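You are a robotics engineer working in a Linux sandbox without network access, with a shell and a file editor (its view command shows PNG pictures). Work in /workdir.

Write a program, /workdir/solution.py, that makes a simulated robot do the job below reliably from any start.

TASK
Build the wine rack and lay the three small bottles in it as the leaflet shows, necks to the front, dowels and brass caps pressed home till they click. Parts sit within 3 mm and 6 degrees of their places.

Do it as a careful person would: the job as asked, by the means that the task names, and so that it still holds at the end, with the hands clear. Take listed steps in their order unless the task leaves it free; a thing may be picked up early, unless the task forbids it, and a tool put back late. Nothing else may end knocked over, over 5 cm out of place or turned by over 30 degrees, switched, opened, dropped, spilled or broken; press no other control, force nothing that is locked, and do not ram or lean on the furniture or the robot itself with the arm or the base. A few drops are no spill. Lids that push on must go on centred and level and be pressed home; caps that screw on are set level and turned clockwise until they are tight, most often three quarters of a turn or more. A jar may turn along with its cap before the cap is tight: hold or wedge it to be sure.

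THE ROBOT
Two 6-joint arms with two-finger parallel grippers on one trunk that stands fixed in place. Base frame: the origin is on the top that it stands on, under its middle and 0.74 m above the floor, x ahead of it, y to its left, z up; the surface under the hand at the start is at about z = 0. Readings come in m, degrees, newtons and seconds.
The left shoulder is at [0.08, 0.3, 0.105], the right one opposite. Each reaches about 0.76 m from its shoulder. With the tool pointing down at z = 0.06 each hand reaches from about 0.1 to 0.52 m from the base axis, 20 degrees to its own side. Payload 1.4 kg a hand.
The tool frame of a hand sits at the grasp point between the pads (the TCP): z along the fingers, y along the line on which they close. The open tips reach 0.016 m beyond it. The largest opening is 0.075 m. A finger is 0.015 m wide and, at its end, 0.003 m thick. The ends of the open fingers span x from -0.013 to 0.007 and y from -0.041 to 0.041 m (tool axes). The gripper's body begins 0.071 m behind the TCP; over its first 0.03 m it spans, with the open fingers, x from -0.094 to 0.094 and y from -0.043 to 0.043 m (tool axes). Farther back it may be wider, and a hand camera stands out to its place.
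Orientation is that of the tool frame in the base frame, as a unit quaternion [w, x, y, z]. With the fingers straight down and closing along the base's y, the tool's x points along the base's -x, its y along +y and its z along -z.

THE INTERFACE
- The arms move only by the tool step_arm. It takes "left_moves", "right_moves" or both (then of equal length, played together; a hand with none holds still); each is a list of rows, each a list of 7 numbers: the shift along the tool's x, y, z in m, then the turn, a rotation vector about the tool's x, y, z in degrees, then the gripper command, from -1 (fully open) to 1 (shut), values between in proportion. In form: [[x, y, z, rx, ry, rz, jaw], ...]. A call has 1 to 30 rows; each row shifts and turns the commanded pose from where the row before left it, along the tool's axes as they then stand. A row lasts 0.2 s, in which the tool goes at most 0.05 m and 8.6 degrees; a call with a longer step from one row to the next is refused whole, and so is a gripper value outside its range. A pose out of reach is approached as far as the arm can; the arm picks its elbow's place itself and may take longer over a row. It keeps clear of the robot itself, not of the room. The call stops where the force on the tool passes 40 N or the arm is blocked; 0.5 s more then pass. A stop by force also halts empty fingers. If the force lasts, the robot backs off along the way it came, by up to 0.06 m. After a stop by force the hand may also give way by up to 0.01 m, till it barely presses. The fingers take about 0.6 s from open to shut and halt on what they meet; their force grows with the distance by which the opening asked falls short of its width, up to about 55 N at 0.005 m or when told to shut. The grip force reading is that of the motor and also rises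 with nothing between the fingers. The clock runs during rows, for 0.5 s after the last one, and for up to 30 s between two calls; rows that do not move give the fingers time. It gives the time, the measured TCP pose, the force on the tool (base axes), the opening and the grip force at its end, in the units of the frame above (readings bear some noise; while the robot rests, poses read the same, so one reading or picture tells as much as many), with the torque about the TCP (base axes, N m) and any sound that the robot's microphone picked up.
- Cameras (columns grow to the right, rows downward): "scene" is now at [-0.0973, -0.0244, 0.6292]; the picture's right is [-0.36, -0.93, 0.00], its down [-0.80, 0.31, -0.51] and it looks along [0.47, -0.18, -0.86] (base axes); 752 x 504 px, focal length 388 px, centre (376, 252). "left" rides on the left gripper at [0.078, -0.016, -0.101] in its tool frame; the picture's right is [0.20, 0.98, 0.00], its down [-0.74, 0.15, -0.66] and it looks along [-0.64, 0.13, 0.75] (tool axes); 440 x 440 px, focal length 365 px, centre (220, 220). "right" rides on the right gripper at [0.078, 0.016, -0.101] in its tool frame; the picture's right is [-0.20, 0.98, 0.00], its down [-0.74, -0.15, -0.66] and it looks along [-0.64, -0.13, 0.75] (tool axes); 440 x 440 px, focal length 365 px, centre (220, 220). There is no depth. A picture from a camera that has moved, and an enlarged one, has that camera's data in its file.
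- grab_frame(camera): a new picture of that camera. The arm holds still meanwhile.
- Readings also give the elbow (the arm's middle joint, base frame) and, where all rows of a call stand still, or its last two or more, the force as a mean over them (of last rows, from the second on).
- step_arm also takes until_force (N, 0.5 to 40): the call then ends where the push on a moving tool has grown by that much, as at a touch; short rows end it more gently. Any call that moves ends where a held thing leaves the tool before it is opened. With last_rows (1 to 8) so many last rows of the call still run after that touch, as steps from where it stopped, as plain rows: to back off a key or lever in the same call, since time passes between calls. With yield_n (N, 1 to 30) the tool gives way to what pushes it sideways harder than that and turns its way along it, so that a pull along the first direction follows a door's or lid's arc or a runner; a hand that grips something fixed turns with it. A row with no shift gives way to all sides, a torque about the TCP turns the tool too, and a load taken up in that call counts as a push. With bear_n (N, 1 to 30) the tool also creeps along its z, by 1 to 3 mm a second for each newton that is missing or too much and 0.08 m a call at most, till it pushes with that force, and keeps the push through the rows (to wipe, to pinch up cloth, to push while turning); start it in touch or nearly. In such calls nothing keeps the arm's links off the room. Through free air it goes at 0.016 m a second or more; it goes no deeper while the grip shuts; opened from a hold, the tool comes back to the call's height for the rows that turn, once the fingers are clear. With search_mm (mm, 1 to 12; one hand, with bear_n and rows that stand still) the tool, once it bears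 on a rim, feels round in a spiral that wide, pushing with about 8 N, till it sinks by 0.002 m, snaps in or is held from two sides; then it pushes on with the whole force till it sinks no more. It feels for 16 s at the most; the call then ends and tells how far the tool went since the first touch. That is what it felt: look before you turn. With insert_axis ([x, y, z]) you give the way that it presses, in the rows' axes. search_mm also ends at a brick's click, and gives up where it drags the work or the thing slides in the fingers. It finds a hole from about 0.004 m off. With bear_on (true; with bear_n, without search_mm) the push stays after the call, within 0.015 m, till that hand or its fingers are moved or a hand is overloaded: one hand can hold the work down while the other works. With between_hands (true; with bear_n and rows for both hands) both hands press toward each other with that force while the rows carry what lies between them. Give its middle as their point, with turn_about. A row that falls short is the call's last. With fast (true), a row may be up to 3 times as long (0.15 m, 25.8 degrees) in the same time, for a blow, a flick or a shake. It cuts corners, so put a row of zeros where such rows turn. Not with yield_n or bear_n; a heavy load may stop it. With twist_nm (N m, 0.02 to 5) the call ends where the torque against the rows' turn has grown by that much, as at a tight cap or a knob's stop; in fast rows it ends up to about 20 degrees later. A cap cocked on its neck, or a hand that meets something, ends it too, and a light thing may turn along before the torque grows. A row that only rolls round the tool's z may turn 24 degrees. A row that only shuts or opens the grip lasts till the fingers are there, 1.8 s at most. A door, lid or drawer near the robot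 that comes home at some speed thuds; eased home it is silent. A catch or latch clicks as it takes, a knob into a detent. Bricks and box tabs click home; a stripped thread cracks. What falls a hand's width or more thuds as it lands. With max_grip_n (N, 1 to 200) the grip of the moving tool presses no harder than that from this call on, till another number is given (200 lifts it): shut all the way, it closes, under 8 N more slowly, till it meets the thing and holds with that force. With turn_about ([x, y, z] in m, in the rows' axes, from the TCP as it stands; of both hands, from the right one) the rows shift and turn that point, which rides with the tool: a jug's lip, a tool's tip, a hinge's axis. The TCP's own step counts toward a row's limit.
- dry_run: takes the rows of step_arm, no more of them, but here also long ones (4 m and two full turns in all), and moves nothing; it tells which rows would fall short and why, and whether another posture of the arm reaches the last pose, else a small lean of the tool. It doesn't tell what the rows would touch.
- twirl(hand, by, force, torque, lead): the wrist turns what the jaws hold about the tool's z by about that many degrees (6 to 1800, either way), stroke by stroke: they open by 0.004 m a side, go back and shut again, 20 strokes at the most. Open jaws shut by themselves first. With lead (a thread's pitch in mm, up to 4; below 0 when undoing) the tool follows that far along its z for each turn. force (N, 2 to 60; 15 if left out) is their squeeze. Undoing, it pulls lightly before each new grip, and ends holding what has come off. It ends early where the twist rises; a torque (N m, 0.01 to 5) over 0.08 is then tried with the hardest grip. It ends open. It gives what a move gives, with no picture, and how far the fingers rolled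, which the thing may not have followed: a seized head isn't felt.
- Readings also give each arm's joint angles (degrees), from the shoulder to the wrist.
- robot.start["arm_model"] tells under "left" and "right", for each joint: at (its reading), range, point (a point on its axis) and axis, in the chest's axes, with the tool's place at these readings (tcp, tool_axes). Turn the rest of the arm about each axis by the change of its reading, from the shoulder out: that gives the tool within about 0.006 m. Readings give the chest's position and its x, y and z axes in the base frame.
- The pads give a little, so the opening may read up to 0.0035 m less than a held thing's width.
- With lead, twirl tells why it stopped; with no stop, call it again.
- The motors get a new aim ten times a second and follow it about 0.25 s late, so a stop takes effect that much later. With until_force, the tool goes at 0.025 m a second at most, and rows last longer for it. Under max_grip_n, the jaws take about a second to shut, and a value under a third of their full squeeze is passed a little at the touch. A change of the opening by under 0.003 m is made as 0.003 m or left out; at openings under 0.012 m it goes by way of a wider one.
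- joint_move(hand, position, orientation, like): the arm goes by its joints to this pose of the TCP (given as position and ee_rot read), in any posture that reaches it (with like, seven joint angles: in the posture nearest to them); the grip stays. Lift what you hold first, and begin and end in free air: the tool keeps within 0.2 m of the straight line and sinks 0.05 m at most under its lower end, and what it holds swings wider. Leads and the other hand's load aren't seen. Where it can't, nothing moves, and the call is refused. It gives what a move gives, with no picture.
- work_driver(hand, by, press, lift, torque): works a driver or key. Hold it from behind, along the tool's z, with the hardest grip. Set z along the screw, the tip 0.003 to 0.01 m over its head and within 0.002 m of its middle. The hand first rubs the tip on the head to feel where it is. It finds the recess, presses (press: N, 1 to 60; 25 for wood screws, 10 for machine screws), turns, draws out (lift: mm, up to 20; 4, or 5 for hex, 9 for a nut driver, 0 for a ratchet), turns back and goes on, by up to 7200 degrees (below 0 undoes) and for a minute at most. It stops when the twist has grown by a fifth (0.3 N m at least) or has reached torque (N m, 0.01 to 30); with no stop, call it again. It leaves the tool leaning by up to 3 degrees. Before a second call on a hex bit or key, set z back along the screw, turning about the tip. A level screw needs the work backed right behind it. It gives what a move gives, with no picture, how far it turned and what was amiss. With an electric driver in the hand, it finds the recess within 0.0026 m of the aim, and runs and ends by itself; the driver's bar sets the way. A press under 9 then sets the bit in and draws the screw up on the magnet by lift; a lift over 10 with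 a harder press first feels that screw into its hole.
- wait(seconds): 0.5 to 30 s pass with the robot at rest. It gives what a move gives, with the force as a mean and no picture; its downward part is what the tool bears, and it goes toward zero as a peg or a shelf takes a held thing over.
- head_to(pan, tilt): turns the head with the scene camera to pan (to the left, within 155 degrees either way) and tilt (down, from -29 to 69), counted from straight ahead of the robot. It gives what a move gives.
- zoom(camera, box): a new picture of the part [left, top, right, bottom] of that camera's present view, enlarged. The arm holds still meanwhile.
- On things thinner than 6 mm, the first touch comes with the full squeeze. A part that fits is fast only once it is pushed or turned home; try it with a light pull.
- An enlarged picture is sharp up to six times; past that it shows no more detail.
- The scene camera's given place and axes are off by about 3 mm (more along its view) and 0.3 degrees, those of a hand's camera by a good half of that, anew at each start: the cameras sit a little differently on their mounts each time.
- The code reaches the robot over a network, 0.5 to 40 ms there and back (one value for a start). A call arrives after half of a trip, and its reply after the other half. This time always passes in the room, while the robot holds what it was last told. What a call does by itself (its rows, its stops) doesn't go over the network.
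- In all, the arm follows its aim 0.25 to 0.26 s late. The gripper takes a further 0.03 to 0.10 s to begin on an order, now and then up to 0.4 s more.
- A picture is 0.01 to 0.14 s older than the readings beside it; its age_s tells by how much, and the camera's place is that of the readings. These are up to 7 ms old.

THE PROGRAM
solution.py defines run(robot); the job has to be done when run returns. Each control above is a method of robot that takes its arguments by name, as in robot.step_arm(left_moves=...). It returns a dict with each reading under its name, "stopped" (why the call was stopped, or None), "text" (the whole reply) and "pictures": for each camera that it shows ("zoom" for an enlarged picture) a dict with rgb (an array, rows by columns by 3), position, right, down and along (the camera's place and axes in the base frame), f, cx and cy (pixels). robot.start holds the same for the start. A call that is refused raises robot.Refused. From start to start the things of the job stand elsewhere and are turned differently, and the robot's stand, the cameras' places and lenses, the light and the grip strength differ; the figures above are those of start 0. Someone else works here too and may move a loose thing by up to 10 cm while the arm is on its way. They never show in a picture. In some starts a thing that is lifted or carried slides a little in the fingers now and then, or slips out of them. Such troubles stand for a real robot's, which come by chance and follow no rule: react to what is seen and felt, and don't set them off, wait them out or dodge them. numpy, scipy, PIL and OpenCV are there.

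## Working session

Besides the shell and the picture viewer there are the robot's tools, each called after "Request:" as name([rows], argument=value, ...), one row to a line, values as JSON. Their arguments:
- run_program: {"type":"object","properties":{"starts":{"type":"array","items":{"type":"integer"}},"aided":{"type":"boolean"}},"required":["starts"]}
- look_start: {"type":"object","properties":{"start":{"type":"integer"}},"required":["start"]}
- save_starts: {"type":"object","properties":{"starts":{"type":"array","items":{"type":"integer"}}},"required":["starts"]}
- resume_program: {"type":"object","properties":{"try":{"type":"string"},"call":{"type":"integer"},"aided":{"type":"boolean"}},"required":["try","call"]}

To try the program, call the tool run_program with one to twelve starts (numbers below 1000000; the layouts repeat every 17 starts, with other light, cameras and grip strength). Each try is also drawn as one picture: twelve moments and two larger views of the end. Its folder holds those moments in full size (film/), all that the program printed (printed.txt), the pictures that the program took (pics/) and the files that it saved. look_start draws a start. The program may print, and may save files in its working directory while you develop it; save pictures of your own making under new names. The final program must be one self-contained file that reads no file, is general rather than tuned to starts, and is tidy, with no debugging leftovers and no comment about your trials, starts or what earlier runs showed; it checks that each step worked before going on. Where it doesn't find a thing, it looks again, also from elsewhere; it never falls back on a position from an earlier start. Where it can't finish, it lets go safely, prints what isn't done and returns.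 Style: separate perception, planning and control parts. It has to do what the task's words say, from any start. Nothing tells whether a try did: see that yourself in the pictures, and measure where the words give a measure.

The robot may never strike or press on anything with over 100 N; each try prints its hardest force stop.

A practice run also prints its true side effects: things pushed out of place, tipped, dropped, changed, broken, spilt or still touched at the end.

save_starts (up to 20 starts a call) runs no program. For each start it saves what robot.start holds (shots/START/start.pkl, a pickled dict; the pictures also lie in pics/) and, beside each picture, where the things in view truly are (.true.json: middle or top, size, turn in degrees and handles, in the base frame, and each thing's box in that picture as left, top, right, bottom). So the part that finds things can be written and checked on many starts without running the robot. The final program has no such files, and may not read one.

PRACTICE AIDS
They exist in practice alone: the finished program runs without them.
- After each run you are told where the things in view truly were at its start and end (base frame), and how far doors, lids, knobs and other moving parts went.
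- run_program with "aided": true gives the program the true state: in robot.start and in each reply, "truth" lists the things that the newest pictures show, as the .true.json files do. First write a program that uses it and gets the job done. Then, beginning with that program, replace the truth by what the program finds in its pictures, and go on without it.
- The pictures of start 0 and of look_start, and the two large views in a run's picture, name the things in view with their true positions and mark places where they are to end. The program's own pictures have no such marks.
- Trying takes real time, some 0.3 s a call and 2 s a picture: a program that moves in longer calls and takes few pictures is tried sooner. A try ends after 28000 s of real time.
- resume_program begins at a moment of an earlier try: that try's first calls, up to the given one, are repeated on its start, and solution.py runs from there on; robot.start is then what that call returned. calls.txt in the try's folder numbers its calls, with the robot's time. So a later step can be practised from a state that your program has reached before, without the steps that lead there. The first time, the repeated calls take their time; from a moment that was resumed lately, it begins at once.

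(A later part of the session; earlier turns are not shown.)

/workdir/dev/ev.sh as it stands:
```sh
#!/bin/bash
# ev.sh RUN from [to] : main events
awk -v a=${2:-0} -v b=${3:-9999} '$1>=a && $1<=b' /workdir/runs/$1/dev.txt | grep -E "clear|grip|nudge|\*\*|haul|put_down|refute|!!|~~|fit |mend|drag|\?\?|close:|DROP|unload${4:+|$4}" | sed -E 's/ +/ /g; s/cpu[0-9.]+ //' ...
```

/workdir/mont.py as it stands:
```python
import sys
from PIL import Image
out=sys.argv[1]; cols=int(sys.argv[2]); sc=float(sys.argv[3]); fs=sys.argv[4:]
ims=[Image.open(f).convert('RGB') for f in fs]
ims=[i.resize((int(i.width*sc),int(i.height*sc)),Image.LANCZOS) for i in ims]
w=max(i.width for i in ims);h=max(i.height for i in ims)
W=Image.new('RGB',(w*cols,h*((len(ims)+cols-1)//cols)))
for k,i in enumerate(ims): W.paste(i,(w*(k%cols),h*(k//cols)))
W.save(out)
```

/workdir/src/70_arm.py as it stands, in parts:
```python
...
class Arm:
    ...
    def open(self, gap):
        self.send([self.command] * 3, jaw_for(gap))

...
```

```bash
cd /workdir; ls runs/034_start556 | head -20; ls runs/034_start556/v*.jpg | sed -n '30,70p' | tr '\n' ' '; cat src/60_plan.py
```

```text
calls.txt
dev.txt
film
film.png
log.pkl
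pics
printed.txt
solution.py
start.pkl
state001.pkl
state035.pkl
state063.pkl
state088.pkl
state114.pkl
state148.pkl
state196.pkl
state222.pkl
state275.pkl
state305.pkl
state340.pkl
runs/034_start556/v137.jpg runs/034_start556/v146.jpg runs/034_start556/v163.jpg runs/034_start556/v168.jpg runs/034_start556/v174.jpg runs/034_start556/v175.jpg runs/034_start556/v178.jpg runs/034_start556/v183.jpg runs/034_start556/v188.jpg runs/034_start556/v196.jpg runs/034_start556/v210.jpg runs/034_start556/v215.jpg runs/034_start556/v220.jpg runs/034_start556/v236.jpg runs/034_start556/v241.jpg runs/034_start556/v246.jpg runs/034_start556/v247.jpg runs/034_start556/v251.jpg runs/034_start556/v256.jpg runs/034_start556/v259.jpg runs/034_start556/v261.jpg runs/034_start556/v262.jpg runs/034_start556/v275.jpg runs/034_start556/v279.jpg runs/034_start556/v287.jpg runs/034_start556/v290.jpg runs/034_start556/v292.jpg runs/034_start556/v293.jpg runs/034_start556/v305.jpg runs/034_start556/v308.jpg runs/034_start556/v314.jpg runs/034_start556/v317.jpg runs/034_start556/v320.jpg runs/034_start556/v323.jpg runs/034_start556/v326.jpg runs/034_start556/v329.jpg runs/034_start556/v332.jpg runs/034_start556/v333.jpg runs/034_start556/v336.jpg runs/034_start556/v340.jpg runs/034_start556/v343.jpg # ======================================================================================
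# Planning: free room, grasps, routes by way of resting places, and ways through the air
# ======================================================================================

def sheet(low, high, step=12):
    """Points all over the faces of a box given in mm."""
    X = np.array(list(product(*(np.linspace(a, b, int((b - a) / step) + 2) for a, b in zip(low, high)))))
    return X[((X == low) | (X == high)).any(1)] * MM


HOVER = 45 * MM
FINGER_SKIN = np.concatenate([FINGERS[1].skin, FINGERS[-1].skin])
FINGER_SIDES = np.repeat([EY, -EY], len(FINGER_SKIN) // 2, 0)
FINGER_TIPS = FINGER_SKIN[:, 2] > -30 * MM
PALM_SKIN = np.concatenate([sheet((-97, -42, -85), (7, 42, -54)), sheet((-72, -28, -150), (-16, 28, -85), 20)])
BALL = unit(sheet((-1, -1, -1), (1, 1, 1), 0.9))
LENS = {hand: np.array([83, -16 * s, -108]) * MM for hand, s in SIDE.items()}
HAND_SKIN = {hand: np.concatenate([PALM_SKIN, lens + 23 * MM * BALL, line_samples(lens * (0, 1, 1), lens, 10 * MM)[0],
                                   np.array([-44, 0, -166]) * MM + 42 * MM * BALL]) for hand, lens in LENS.items()}


# The robot keeps these balls on a hand (x, y, z, radius) off these rods (two ends, radius)
FINGER_BALLS = np.array([(-5, -2, 3, 21), (-2, 7, -30, 20), *((x, 11, -53, 21) for x in (-79, -41, -3))]) * MM
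PALM_BALLS = np.array([*((x, 43, -113, 20) for x in (-104, -58, -12)), (-44, 0, -120, 31), (-44, 0, -166, 31)]) * MM


def shoulder_rod(shoulder):
    return np.array([0.06, 0.3 * np.sign(shoulder[1]), 0.05]), shoulder, 41 * MM


@cache
def fixed_rods(hand):
    """The trunk, the arms' feet and the other arm as it is parked."""
    other = next(side for side in SIDE if side != hand)
    T, joints, _ = forward(other, PARKED[other])
    rods = [((-10, 0, 0), (-10, 0, 900), 25), ((-4, 0, 0), (-4, 0, 55), 42),
            *(((60, y - 67, 38), (60, y + 67, 38), 41) for y in (300, -300))]
    return [*([np.multiply(v, MM) for v in rod] for rod in rods), shoulder_rod(joints[1]), (*joints[1:3], 45 * MM),
            (*joints[2:4], 50 * MM), (joints[3], T[:3, 3], 0.11)]


def rod_distance(X, a, b, radius):
    share = np.clip((X - a) @ (b - a) / norm(b - a) ** 2, 0, 1)
    return norm(X - a - share[:, None] * (b - a)) - radius


def finger_skin(gap):
    return FINGER_SKIN + FINGER_SIDES * gap / 2


def hand_skin(hand, angles):
    """Points round the gripper's body, its camera and the wrist's motors, in the tool's frame."""
    T, joints, axes = forward(hand, angles)
    motors = apply(inv(T), [joints[3], joints[4], joints[4] + 50 * MM * SIDE[hand] * axes[4]])
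    return np.concatenate([HAND_SKIN[hand], *(motors[:, None] + 46 * MM * BALL)])


class Relief:
    """The heights of all things over a millimetre grid, widened by several margins."""
    CORNER, SIZE, MARGINS = np.array([-0.35, -0.95]), (1200, 1600), (1, 3, 6, 12)

    def __init__(self, bench, without=()):
        pieces = []
        for part in bench.known():
            if part not in without and part.state != "held":
                pieces += self.pieces(part.shape, part.pose)
        for s in SIDE.values():
            pieces += self.pieces(Shape(cylinders=[(0.04, 0, 0.14)]), shift(0.06, 0.3 * s))
        pieces += chain(self.pieces(Shape(cylinders=[(0.05, 0, 0.9)]), np.eye(4)), self.pieces(ARM_PLATES, np.eye(4)))
        heights = np.pad(np.zeros(np.array(self.SIZE) - 200, np.int16), 100, constant_values=900)
        for X in sorted(pieces, key=lambda X: X[:, 2].max()):
            outline = cv2.convexHull(self.cells(X)[:, ::-1].astype(np.int32))
            cv2.fillConvexPoly(heights, outline, int(round(X[:, 2].max() / MM)))
        self.maps = [cv2.dilate(heights, cv2.getStructuringElement(cv2.MORPH_ELLIPSE, (2 * r + 1,) * 2))
                     for r in self.MARGINS]
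        self.lowest = cv2.erode(heights, np.ones((13, 13), np.uint8))

    @staticmethod
    def pieces(shape, T):
        for low, high in shape.boxes:
            axis = np.argmax((high - low) * np.abs(T[2, :3]) * np.sqrt(1 - T[2, :3] ** 2 + 1e-9))
            rise = (high - low)[axis] * abs(T[2, axis]) * (abs(T[2, axis]) < 0.99)
            cuts = np.linspace(low[axis], high[axis], int(rise / (4 * MM)) + 2)
            for span in zip(cuts, cuts[1:]):
                yield apply(T, list(product(*(span if k == axis else (low[k], high[k]) for k in range(3)))))
        for radius, *ends in shape.cylinders:
            yield apply(T, np.concatenate([circle_samples((0, 0, z), radius, 4 * MM)[0] for z in ends]))

    def cells(self, X):
        return np.clip((X[..., :2] - self.CORNER) / MM + 0.5, 0, np.array(self.SIZE) - 1).astype(int)

    def over(self, X, margin):
        """How far the lowest of these points is above things that are widened by the margin (mm)."""
        return (X[:, 2] - self.maps[self.MARGINS.index(margin)][tuple(self.cells(X).T)] * MM).min()

    def flat(self, X):
        """The height of the level top that carries all these points with room to spare, or None."""
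        cells = tuple(self.cells(X).T)
        return self.lowest[cells].min() * MM if self.maps[-1][cells].max() <= self.lowest[cells].min() + 1 else None


class Grasp:
    """A tool pose in a part's frame, the width it holds, and how poor it is for carrying and for fitting."""

    def __init__(self, tool, width, cost, risk=0.0):
        self.tool, self.width, self.cost, self.risk = tool, width * MM, cost, risk
        self.hover = HOVER if width else 0.4 * HOVER


def finger_reach(lean, way):
    """How far the fingers' ends reach from the TCP in a direction of the frame that they lean in."""
    return (apply(tool_turn(0, lean * DEG), FINGER_SKIN[FINGER_TIPS]) @ way).max()


def side_grasp(height, radius, lean, cost, risk):
    """Takes a round part from its side, with the fingers ending short of what it lies on."""
    way = np.sign(lean) * EX
    depth = min(radius - 0.8, 9) * MM - finger_reach(lean, way)
    return Grasp(shift(*(depth * way + height * MM * EZ)) @ tool_turn(0, lean * DEG), 2 * radius, cost, risk)


def rail_grasps(kind):
    """Takes a rail across its width from its top, or by the middle of its section from the other three sides."""
    boxes, found = SHAPES[kind].boxes / MM, []
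    middle, far = {"top back rail": (34, 74), "top neck rail": (24, 61),
                   "low back rail": (0, 74), "low neck rail": (0, 61)}[kind]
    for x, cost in dict([(-101, 3), (101, 3), (-far, 1.5), (far, 2), (-middle, 0), (middle, 0)]).items():
        height = boxes[(boxes[:, 0, 0] < x + 6) & (boxes[:, 1, 0] > x - 6), 1, 2].max()
        for roll, lean in product((0, 90, 180, -90), (-15, 0, 10, 20, 30, 40)):
            depth = (1 if roll else height / 2 - 2.5) * MM - finger_reach(lean, -EZ)
            side = shift(x * MM, 0, height / 2 * MM) @ turn(EX, -roll * DEG)
            found.append(Grasp(side @ shift(z=-depth) @ tool_turn(0, lean * DEG), height if roll % 180 else 24,
                               cost + ((lean - 15) / 25) ** 2, np.inf if cost == 3 else 0))
    return found


@cache
def grasps(kind):
    if kind in RAILS:
        return rail_grasps(kind)
    if kind in BOTTLES:
        return [side_grasp(72, 26, side * 90 + lean, ((lean - 12) / 25) ** 2, 0)
                for side in (1, -1) for lean in (-15, 0, 12, 24, 36, 48)]
    radius, holds = {"dowel": (5.9, [(38, 5.9), (24, 5.9), (10, 5.9)]),
                     "post": (12, [(40, 12), (68, 6), (25, 12)]),
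                     "cap": (10.3, [(8, 10.3)])}[kind]
    found = []
    for lean in (-30, -15, 0, 15, 25, 35, 45):
        height = {"dowel": 37 * MM, "post": 45 * MM, "cap": 2.5 * MM + finger_reach(lean, -EZ)}[kind]
        tool = shift(z=height) @ tool_turn(0, lean * DEG)
        found.append(Grasp(tool, 2 * radius, 0.3 * (lean / 30) ** 2, ((lean - 15) / 20) ** 2))
    for rank, (height, radius) in enumerate(holds):
        found += [side_grasp(height, radius, lean, 0.5 + 0.3 * rank, 12)
                  for lean in (-105, -90, -70, -52, -46, -40, 58, 64, 75, 90, 110)]
    if kind == "dowel":
        for side, (lean, aside) in product((1, -1), ((0, 0), (0, 3.5), (0, -7), (-15, -3), (25, 0))):
            across = turn(EY, np.pi / 2) @ shift(-24 * MM, side * aside * MM) @ tool_turn(side * np.pi / 2, lean * DEG)
            back = (finger_reach(lean, -EZ) - 5.1 * MM) / np.cos(lean * DEG)
            found.append(Grasp(across @ shift(z=-back), 48, 0.8 + abs(aside) / 6 + abs(lean) / 40, np.inf))
    return found


def variants(kind, T):
    """The poses that look the same as T."""
    if not isinstance(SHAPES[kind], Turned):
        return [T, T @ turn(EZ, np.pi)]
    poses = []
    for S in [T] + [T @ shift(z=SHAPES[kind].length) @ turn(EX, np.pi)] * (kind == "dowel"):
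        if abs(S[2, 2]) < 0.85:
            poses += [S @ turn(EZ, bearing(S[2]) + a + b) for a in (0, np.pi) for b in np.array([0, -12, 12]) * DEG]
        elif S[2, 2] > 0:
            poses += [S @ turn(EZ, a - bearing(S[:, 0])) for a in np.arange(0, 360, 15) * DEG]
    return poses


def cramped_spot(point):
    """Whether a point is too near the robot for fine work."""
    return point[0] < 0.14 or np.hypot(point[0] - 0.06, abs(point[1]) - 0.3) < 0.16


def drag_course(start, target):
    """The plinth's poses on its way to a target: it is shifted first and then turned."""
    moved = shift(*target[:3, 3] - start[:3, 3]) @ start
    return [blend(start, moved, k) for k in (0, 0.5)] + [blend(moved, target, k) for k in np.linspace(0, 1, 9)]


class Hold:
    """One way to have a part at a pose in a hand: the tool's pose there, and the room left beside each finger."""

    def __init__(self, hand, grasp, pose, slack, cost):
        self.hand, self.grasp, self.pose, self.slack, self.cost = hand, grasp, pose, slack, cost
        self.tool, self.opening = pose @ grasp.tool, min(grasp.width + 2 * slack, FULL_GAP)


class Planner:
    """Plans for one part on the bench as it is known now."""
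    TIP = 58 * DEG

    def __init__(self, bench, part=None, without=()):
        self.bench, self.part, self.without = bench, part, [part, *without]
        self.kind = part.kind if part else None

    @cached_property
    def relief(self):
        return Relief(self.bench, self.without)

    def angles(self, hand, T, room=3 * DEG):
        angles = self.bench.linkages[hand].solve(T, 0)
        return angles if joint_room(angles) > room else None

    def own_room(self, hand, angles, gap):
        """How far the hand keeps from where the robot would stop it, or has stopped it, as too near to itself."""
        T, (_, shoulder, elbow, *_), _ = forward(hand, angles)
        balls = np.r_[FINGER_BALLS + (0, gap / 2, 0, 0), PALM_BALLS]
        balls = np.r_[balls, balls * (1, -1, 1, 1), [(*LENS[hand], 28 * MM)]]
        X = apply(T, balls[:, :3])
        rooms = [(rod_distance(X, *rod) - balls[:, 3]).min()
                 for rod in [*fixed_rods(hand), (shoulder, elbow, 35 * MM), shoulder_rod(shoulder)]]
        rooms += [max(norm(X - apply(S, balls[:, :3])).max() - 25 * MM, 0) for S in self.bench.linkages[hand].barred]
        return min(*rooms, (155 * DEG - angles[2]) * 0.25)

    def postures(self, hand, grasp, poses):
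        """The poses at which the arm can hold the part so, the best first, with cost and angles there and above."""
        found, most_roll = [], 0.87 if self.kind in RAILS or not grasp.width else 0.42
        for P in poses:
            T = P @ grasp.tool
            low = self.angles(hand, T) if T[2, 2] < -0.35 and abs(T[2, 1]) < most_roll else None
            high = None if low is None else self.angles(hand, above(T, grasp.hover), 1.5 * DEG)
            if high is not None and high[2] > 24 * DEG:
                cramp = max(14 * DEG - min(joint_room(low), joint_room(high) + 3 * DEG), 0) / (9 * DEG)
                stretch = max(50 * DEG - high[2], 0) / (20 * DEG)
                span = (norm(T[:2, 3] - (0.06, 0.3 * SIDE[hand])) - 0.29) / 0.22
                wrist = 0.2 * low[5] ** 2 + 0.6 * (low[4] - np.pi / 2) ** 2 + min(20 * T[2, 1] ** 2, 2)
                found.append((cramp ** 2 + stretch ** 2 + span ** 2 + wrist + 0.3 * (hand == "left"), P, low, high))
        return sorted(found, key=lambda entry: entry[0])

    def slacks(self, T, width):
        """The rooms that can be left beside each finger at T, the widest first, each with the cost of its tightness."""
        choices = ((9, 6, 0), (7, 3, 0.4), (4.5, 3, 1), (4, 1, 2.5), (2.5, 1, 5)) if width else ((0, 3, 0), (0, 1, 0.5))
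        for slack, margin, cost in choices:
            fingers = apply(T, finger_skin(width + 2 * slack * MM))
            dip = 4 * MM if slack < 3 and self.part.state == "held" else 1.5 * MM
            tips, roots = fingers[FINGER_TIPS], fingers[~FINGER_TIPS]
            if self.relief.over(tips, margin) > -dip and self.relief.over(roots, 3) > 2 * MM:
                yield slack * MM, cost

    def hold(self, hand, grasp, poses):
        """The best hold with this grasp among the poses, or None."""
        best, least = None, np.inf
        for cost, P, low, high in self.postures(hand, grasp, poses):
            if cost >= least:
                break
            body = apply(P @ grasp.tool, hand_skin(hand, low))
            if self.relief.over(body, 6) < 3 * MM:
                continue
            cost += float(self.relief.over(body, 12) < 8 * MM)
            for slack, tightness in self.slacks(P @ grasp.tool, grasp.width):
                if cost + tightness >= least:
                    break
                room = min(self.own_room(hand, low + k * (high - low), grasp.width + 2 * slack)
                           for k in (-9 * MM / grasp.hover, 0.4, 1))
                total = cost + tightness + (max(16 * MM - room, 0) / (7 * MM if grasp.width else 3.5 * MM)) ** 2
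                if room > 2 * MM and total < least:
                    best, least = Hold(hand, grasp, P, slack, total), total
                if room > 16 * MM:
                    break
        return best

    def holds(self, T):
        """The best hold of the part at T for each hand and grasp that has one."""
        poses = variants(self.kind, T)
        found = {key: self.hold(*key, poses) for key in product(SIDE, grasps(self.kind))}
        return {key: hold for key, hold in found.items() if hold}

    def stances(self):
        """The turns in which the part can be set down, the handiest first."""
        if self.kind in RAILS:
            return [turn(EX, np.pi / 2 * round(roll_of(self.part.pose) / (np.pi / 2)))]
        return [np.eye(4)] * (self.kind not in BOTTLES) + [turn(EY, np.pi / 2)]

    def resting_places(self, near, stance, count, keep_out=()):
        """Poses in which the part can be set down so turned on a free level top, spread out round a point."""
        shape, found, upright = self.part.shape, [], stance[2, 2] > 0.99
        if not isinstance(shape, Turned):
            yaws = np.arange(0, 180 if upright else 360, 30)
        else:
            yaws = np.arange(0, 1 if upright else 180 if self.kind == "dowel" else 360, 45)
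        turns = [turn(EZ, yaw * DEG) @ grounded(shape, stance) for yaw in yaws]
        grid = product(np.arange(0.15, 0.47, 0.015), np.arange(-0.52, 0.42, 0.015))
        spots = np.array(list(filterfalse(cramped_spot, grid)))
        spots = spots[np.argsort(norm(spots - near[:2]))]
        for centre, radius in keep_out:
            spots = spots[norm(spots - centre[:2]) > radius + shape.reach * (len(turns) > 1)]
        while len(spots) and count:
            heights = [self.relief.flat(apply(shift(*spots[0]) @ S, shape.skin[::3])) for S in turns]
            poses = [shift(*spots[0], z) @ S for S, z in zip(turns, heights) if z is not None and z < 17 * MM]
            spots = spots[norm(spots - spots[0]) > (0.055 if poses else 0)]
            found, count = found + poses, count - bool(poses)
        return found

    def tipping_places(self):
        """Poses on an edge from which an overturned rail falls a quarter turn toward its foot."""
        stance = self.stances()[0]
        tipped = stance @ turn(EX, -np.sign(roll_of(stance) + 1e-6) * self.TIP)
        return self.resting_places(self.part.middle, tipped, 14, [(self.bench.plinth.middle, 0.05)])

    def route(self, goals, fitting, avoid=()):
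        """The best way to a goal pose: its cost, the two holds of its first move, and whether that is the last."""
        def moves(starts, ends, risky):
            return [(starts[key].cost + hold.cost + key[1].cost + (key[1].risk if risky else 0), starts[key], hold)
                    for key, hold in ends.items() if key in starts]

        def least(entries):
            return min(entries, key=lambda entry: entry[0], default=(np.inf, None, None, False))

        first = self.holds(self.part.pose)
        if not first or not goals:
            return least([])
        for key, hold in first.items():
            hold.cost += sum(2 * (tried == key) + 0.8 * (tried[0] == key[0]) for tried in avoid)
        lasts = [self.holds(T) for T in goals]
        best = least([(*move, True) for ends in lasts for move in moves(first, ends, fitting)])
        between, step = (self.part.middle + goals[0][:3, 3]) / 2, 4.5
        stages = []
        for rank, stance in enumerate(self.stances()):
            if best[0] < (step + 1.5) * (1 + rank * bool(stages)):
                continue
            stands = stance[2, 2] > 0.99 and self.kind not in RAILS
            for holds in map(self.holds, self.resting_places(between, stance, 12 if stands else 6)):
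                rest = least([move for ends in lasts for move in moves(holds, ends, fitting)])[0]
                rest = min([rest] + [least(moves(holds, onward, False))[0] + step + left for onward, left in stages])
                firsts = [(cost + step + rest, start, end, False) for cost, start, end in moves(first, holds, False)]
                best = least([best, *firsts])
                if stands:
                    stages.append((holds, rest))
        return best

    def pokes(self, ahead):
        """Holds with the shut fingertips just behind the lying part, from which they can push it that way."""
        skin, aside = apply(self.part.pose, self.part.shape.skin), np.cross(EZ, ahead)
        tilts = [turn(rot(EZ, swing * DEG) @ EX, tilt * DEG)
                 for swing in range(0, 360, 15) for tilt in (18, 27, 36, 45)]
        for tilt, heading, offset in product([np.eye(4), *tilts], range(0, 360, 15), (0, 2 * MM, -2 * MM)):
            T = tilt @ tool_turn(heading * DEG, 0)
            tips = apply(T, FINGER_SKIN)
            heights = tips[:, 2] - tips[:, 2].min()
            front, ends = (tips[heights < np.ptp(skin[:, 2])] @ ahead).max(), tips[heights < 5 * MM]
            spot = ((skin @ ahead).min() - 3 * MM - front) * ahead
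            spot += ((self.part.middle - ends.mean(0)) @ aside + offset) * aside
            spot[2] = skin[:, 2].min() + 4 * MM - tips[:, 2].min()
            cost = 1 + T[2, 2] + (front - (ends @ ahead).max()) / (2 * MM) + bool(offset)
            grasp = Grasp(inv(self.part.pose) @ shift(*spot) @ T, 0, cost)
            yield from filter(None, (self.hold(hand, grasp, [self.part.pose]) for hand in SIDE))

    def nudge(self, last_way):
        """A hold and a shift that push the lying part over level ground toward where it can be taken, or None."""
        def open_way(way):
            return (self.relief.over(core + way, 1) > MM
                    and np.abs(self.bench.ground(core + way, self.part) - floor).max() < 3 * MM)

        core, found = apply(self.part.pose, self.part.shape.core), []
        floor = apply(self.part.pose, self.part.shape.skin)[:, 2].min()
        for quarter in range(4):
            ahead = rot(EZ, bearing(self.part.pose[:, 0 if self.kind in RAILS else 2]) + quarter * np.pi / 2) @ EX
            ways = list(takewhile(open_way, np.outer(np.arange(20, 150, 15) * MM, ahead)))
            goals = [(way, hold.cost + hold.grasp.cost + 15 * norm(way))
                     for way in ways for hold in self.holds(shift(*way) @ self.part.pose).values()]
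            for start in sorted(self.pokes(ahead), key=lambda hold: hold.cost + hold.grasp.cost)[:60] if goals else ():
                worst = start.cost
                ends = (self.hold(start.hand, start.grasp, [shift(*way) @ start.pose]) for way in ways)
                for end, way in zip(takewhile(bool, ends), ways):
                    worst = max(worst, end.cost)
                    rest = min(cost + 10 * np.sqrt(norm(goal - way)) for goal, cost in goals)
                    found.append((start.grasp.cost + worst + rest + 10 * (unit(last_way) @ ahead < -0.5), start, way))
        return min(found, key=lambda entry: entry[0])[1:] if found else None

    def outlook(self, hand, point):
        """The angles at which a hand's camera looks at a point from close by, or None."""
        azimuth = bearing(point[:2] - (0.06, 0.3 * SIDE[hand]))
        for swing, lean in product((0, 40, -40), (15, 35, -15)):
            T = self.clear_of_all(hand, shift(*point) @ tool_turn(azimuth + swing * DEG, lean * DEG))
            angles = self.angles(hand, T, 8 * DEG)
            if angles is not None and angles[2] > 24 * DEG and self.own_room(hand, angles, FULL_GAP) > 25 * MM:
                return angles
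        return None

    def handle(self, course):
        """The hold on a fitted part by which the plinth can be dragged farthest along a course."""
        def cost(hold):
            reached = [self.angles(hold.hand, T @ inv(course[0]) @ hold.tool, 8 * DEG) is not None for T in course]
            short = np.sum(~np.cumprod(reached, dtype=bool))
            return hold.cost + 8 * abs(hold.tool[2, 0]) + 30 * abs(hold.grasp.tool[0, 3]) + 3 * short

        choices = product(SIDE, grasps(self.kind), variants(self.kind, self.part.pose))
        holds = [self.hold(hand, grasp, [T]) for hand, grasp, T in choices if grasp.risk < 2]
        return min(filter(None, holds), key=cost, default=None)

    def purchase(self):
        """The best hold for pressing on the part where it is."""
        holds = self.holds(self.part.pose).values()
        return min(holds, key=lambda hold: hold.cost + hold.grasp.cost + hold.grasp.risk, default=None)

    def free(self, hand, path, gap, load, margin, height, room):
        """Whether hand and load keep that height over all things and that room from the robot on a path of angles."""
        skin = np.concatenate([finger_skin(gap)[::2], load if len(load) else FINGER_SKIN[FINGER_TIPS][::4]])
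        for a, b in zip(path, path[1:]):
            for angles in np.linspace(a, b, int(np.abs(b - a).max() / (2.5 * DEG)) + 2)[1:]:
                X = apply(self.bench.linkages[hand].at(angles), np.r_[skin, hand_skin(hand, angles)])
                if self.relief.over(X, margin) < height or self.own_room(hand, angles, gap) < room:
                    return False
        return True

    def clear_of_all(self, hand, T):
        """T, raised as far as the empty hand needs."""
        skin = np.concatenate([finger_skin(FULL_GAP), HAND_SKIN[hand]])
        return above(T, max(30 * MM - self.relief.over(apply(T, skin), 12), 0))

    def climb(self, hand, angles, gap, load):
        """Angles of poses ever higher above this one; the tool leans outward where it has to."""
        T, steps, lean = self.bench.linkages[hand].at(angles), [angles], 0
        across = np.cross(T[:3, 3] - (0.06, 0.3 * SIDE[hand], T[2, 3]), EZ)
        room = min(self.own_room(hand, angles, gap), 0)
        while len(steps) < 9 and lean < 50 * DEG:
            higher = self.angles(hand, pose(rot(unit(across), lean) @ T[:3, :3], T[:3, 3] + 0.025 * len(steps) * EZ))
            if higher is None or higher[2] < 25 * DEG or self.own_room(hand, higher, gap) < room:
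                lean += 6 * DEG
            elif lean and not self.free(hand, [steps[-1], higher], gap, load, 3, 2 * MM, room - 5 * MM):
                break
            else:
                steps.append(higher)
        return steps

    def detour(self, start, goal, free):
        """A free path of angles from start to goal, found by growing a tree of random steps from each; or None."""
        def nearest(tree, angles):
            return min(tree, key=lambda path: norm(path[-1] - angles))

        trees, chance = ([[start]], [[goal]]), np.random.default_rng(0)
        for side in [0, 1] * 250:
            target = start + chance.random() * (goal - start) + chance.normal(0, 30 * DEG, 6)
            path = nearest(trees[side], target)
            step = path[-1] + unit(target - path[-1]) * 18 * DEG
            if joint_room(step) > 3 * DEG and step[2] > 24 * DEG and free([path[-1], step]):
                trees[side].append([*path, step])
                rest = nearest(trees[1 - side], step)
                if free([step, rest[-1]]):
                    return [*path, step, *rest[::-1]][::-1 if side else 1]
        return None

    def way(self, hand, start, goal, gap, last_gap, load):
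        """Legs of angles from start to goal: up, across with the narrower gap, and down with the last; or None."""
        ups, downs, gap = self.climb(hand, start, gap, load), self.climb(hand, goal, last_gap, load), min(gap, last_gap)
        pairs = sorted(product(range(len(ups)), range(len(downs))), key=lambda pair: sum(pair) + 0.1 * np.ptp(pair))
        for limits, (i, j) in product(((12, 14 * MM, 14 * MM), (6, 6 * MM, 8 * MM), (3, 1 * MM, 0)), pairs):
            arch = 0.5 * (ups[i] + downs[j]) + np.array([0, -10, -8, 8, 0, 0]) * DEG
            for across in ([downs[j]], [arch, downs[j]])[:1 + (joint_room(arch) > 0)]:
                if self.free(hand, [ups[i], ups[i], *across], gap, load, *limits):
                    return ups[1:i + 1], across, downs[:j][::-1]
        ups, downs = ups[:3], downs[:3]
        room = min(5 * MM, *(self.own_room(hand, end[-1], gap) for end in (ups, downs)))
        across = self.detour(ups[-1], downs[-1], lambda path: self.free(hand, path, gap, load, 3, 3 * MM, room))
        return across and (ups[1:], across[1:], downs[-2::-1])
```

```bash
cd /workdir; R=runs/034_start556; python mont.py pics/m1.png 3 1.0 $R/v137.jpg $R/v146.jpg $R/v188.jpg $R/v196.jpg $R/v215.jpg $R/v246.jpg; python -c "
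from PIL import Image; print(Image.open('pics/m1.png').size)"
```

```text
(1320, 880)
```

View /workdir/pics/m1.png

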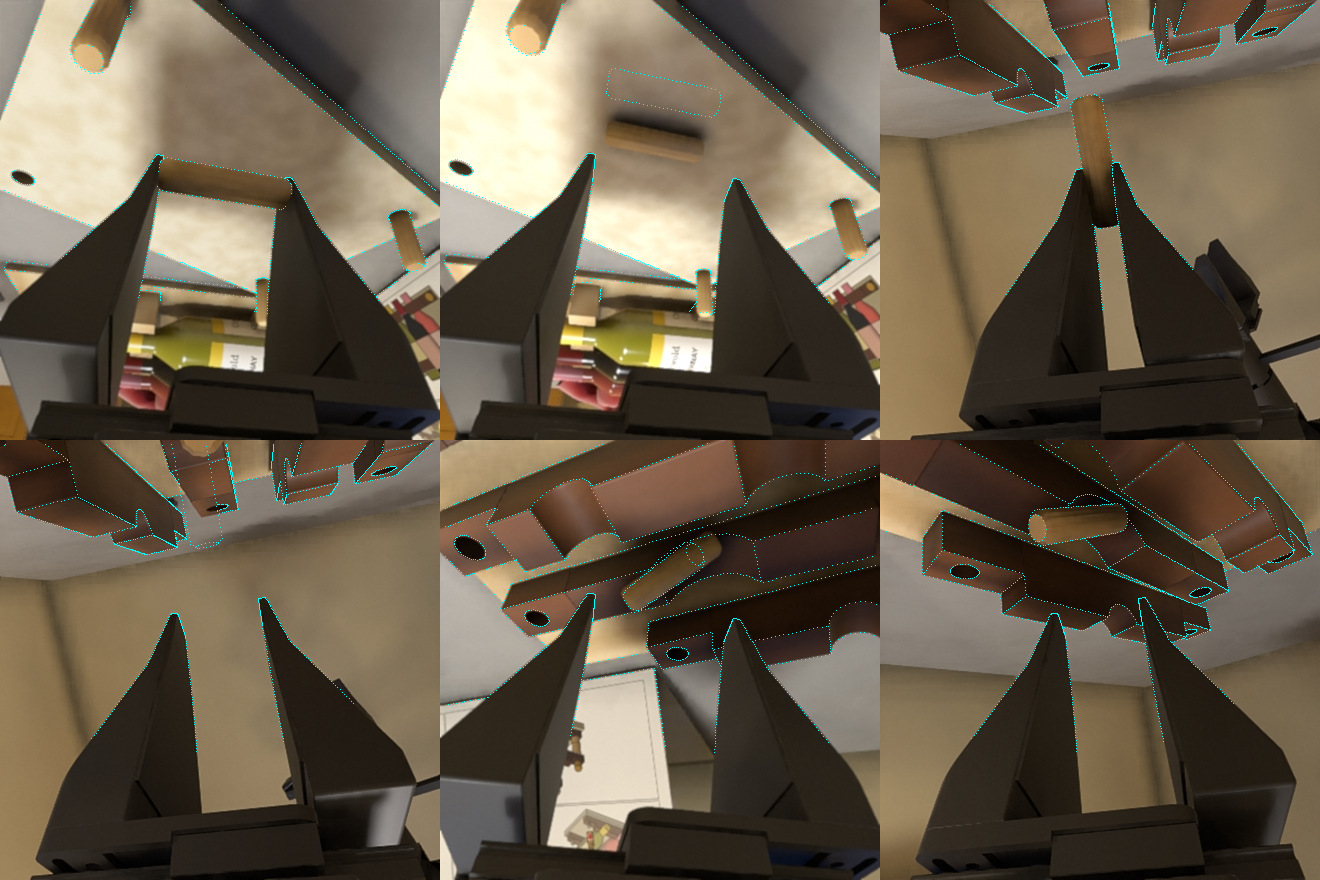

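```bash
cd /workdir; awk '$1>=612 && $1<=745' runs/034_start556/dev.txt | sed -E 's/ +/ /g; s/cpu[0-9.]+ //' | cut -c1-200 | grep -v -E "push|aim|land" | head -70; echo; dev/ev.sh 034_start551 0 300 'survey:|inspect|inhand' | cut -c1-190 | sed -n '1,60p' | grep -B8 -A12 "cannot"
```

```text
616 830s !! heard: snap
616 830s seat: F [-0.4 3.1 19.7] gap 19.8 cap1 at [-95. -61.1 104.9] ax [-0.9 0.2] 
620 834s look right f364 n8 
620 834s fit: cap1 at [-94.9 -60.3 106. ] ax [-1.1 0.8] plinth 
620 834s == advance 16 cpu 101 
620 834s survey
635 847s look scene f1000 n18 cap2 0.87 d[-0.4 -0.5 0.8]
636 852s survey: lost [] 
636 852s grip cap0[ 159 -521 19] hold(right lean 14 x 0 z 19 slack 9 cost 0.0 head -59 roll 0)
640 857s look right f364 n4 bottle_board 0.67|cap0 0.92 d[ 0.3 -0.5 0. ]
643 861s close: F [ 1.7 -0.2 4.9] gap 19.8 tool [ 159.5 -521.5 27.4]
645 863s look right f364 n4 bottle_board 0.66|cap0 0.94 d[-0.7 -0.3 0.1]
645 863s inhand [ 0.2 0.1 18.2] lean 14.7 roll 0.0 
645 863s fit right place(cap 95 60)
648 867s look right f364 n10 cap0 0.82 d[ 0.1 0.5 -0.1]
648 867s inhand [ 0.2 0.1 18.2] lean 14.7 roll -0.0 
648 867s thread right place(cap 95 60) 
650 869s look right f786 n6 cap0 0.84
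650 869s inhand [ 0.2 0.1 18.2] lean 14.8 roll -0.1 
651 869s look scene f2285 n6 bottle_board 0.40
658 879s !! heard: snap
658 879s seat: F [ 0.9 0.6 18.7] gap 19.8 cap0 at [ 94.8 61.8 105.3] ax [-0.3 0.8] 
662 883s look right f364 n10 cap0 0.80 d[ 1.1 -0.3 0.9]
662 883s fit: cap0 at [ 95.6 61.2 106.8] ax [-1. 0.] plinth 
662 883s == advance 17 cpu 103 
662 883s inspect cap3[ 138 -453 19]
666 889s look right f364 n5 bottle_board 0.94|merlot 0.87|cap3 0.42 d[ 0.1 4.4 -1.1]
667 889s look scene f2285 n1 merlot 0.82
667 889s refute cap3[ 138 -448 18]
667 889s ** the cap is not where it was
667 889s free_hands
669 891s == advance 17 cpu 104 
669 891s survey
683 900s look scene f1000 n18 
684 907s survey: lost [] 
684 907s grip cap3[ 373 -292 19] hold(right lean 14 x 0 z 19 slack 9 cost 0.2 head 59 roll 0)
687 912s look right f364 n9 cap3 0.01
687 912s ~~ refit cap3 loose 0.01 [0. 0. 0.] [0. 0. 0.]
687 912s refute cap3[ 373 -292 19]
687 912s ** the cap is not where it was
687 912s free_hands
689 915s == advance 17 cpu 107 
689 915s survey
703 924s look scene f1000 n18 
704 931s survey: lost ['cap'] 
704 931s tour
707 935s look right f364 n11 
710 939s look right f364 n9 cap3 0.06
710 939s refute cap3[410 76 18]
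713 946s look right f364 n9 
718 954s look left f364 n5 leaflet 0.95|parts_board 0.93|plinth 0.85
721 958s look left f364 n8 
721 958s tour: left off [-1.1 0.5 0.3 2.7 -0.7 1.6] cam [-1.9 -1. -1.4] right off [-0.1 0.2 -0.4 -0.7 -0.9 1.2] cam [-1.1 -1.3 0.3]
721 958s ** the cap is nowhere to be seen
721 958s free_hands
723 962s == advance 17 cpu 115 
723 962s survey
737 972s look scene f1000 n18 
738 980s survey: lost [] 
738 980s grip cap3[ 138 -448 19] hold(right lean 25 x 0 z 19 slack 9 cost 1.5 head -104 roll 0)
741 984s look right f364 n4 bottle_board 0.89|cap3 0.84
744 989s close: F [-2.4 -0.9 3.6] gap 19.8 tool [ 137.5 -448.4 27.8]

200 292s close: F [-3.2 0.2 4.4] gap 10.5 tool [158.8 109.3 16.3]
202 293s inhand [10.6 -0. 37.6] lean -90.5 roll -0.0 
202 293s put_down left 
205 297s inhand [10.7 -0. 37.5] lean -90.7 roll -0.0 
211 304s grip dowel2[193 -84 6] hold(right lean -52 x 10 z 38 slack 9 cost 0.3 head 89 roll 0)
220 323s close: F [-1.1 0.6 6.5] gap 10.3 tool [194.3 -96.9 17.5]
222 325s inhand [10.8 0.1 37.2] lean -52.9 roll 0.1 
222 325s put_down right 
222 325s ** the dowel cannot be set down as it is held
224 328s put_down right 
227 334s ~~ refit dowel2 held 0.86 [ 0.1 -0. -0.5] [-0. 0.9 -0. ]
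227 334s inhand [10.4 0.1 37.9] lean -52.0 roll 0.1 
250 360s survey: lost [] 
250 360s grip dowel2[ 255 -160 40] hold(right lean 14 x 0 z 37 slack 9 cost 0.9 head 30 roll 0)
257 370s close: F [-0.9 0.8 2.7] gap 10.5 tool [ 254.8 -161.4 51.2]
259 372s inhand [-1.2 0.1 34.6] lean 15.3 roll 0.1 
259 372s fit right place(dowel 95 -60)
262 375s inhand [-1.2 0.2 34.6] lean 15.4 roll 0.1 
264 378s inhand [-1.2 0.2 34.6] lean 15.4 roll 0.1 
275 391s !! heard: snap
279 395s grip low_back[314 122 19] hold(right lean 29 x 0 z 19 slack 7 cost 1.4 head 89 roll 0)
```

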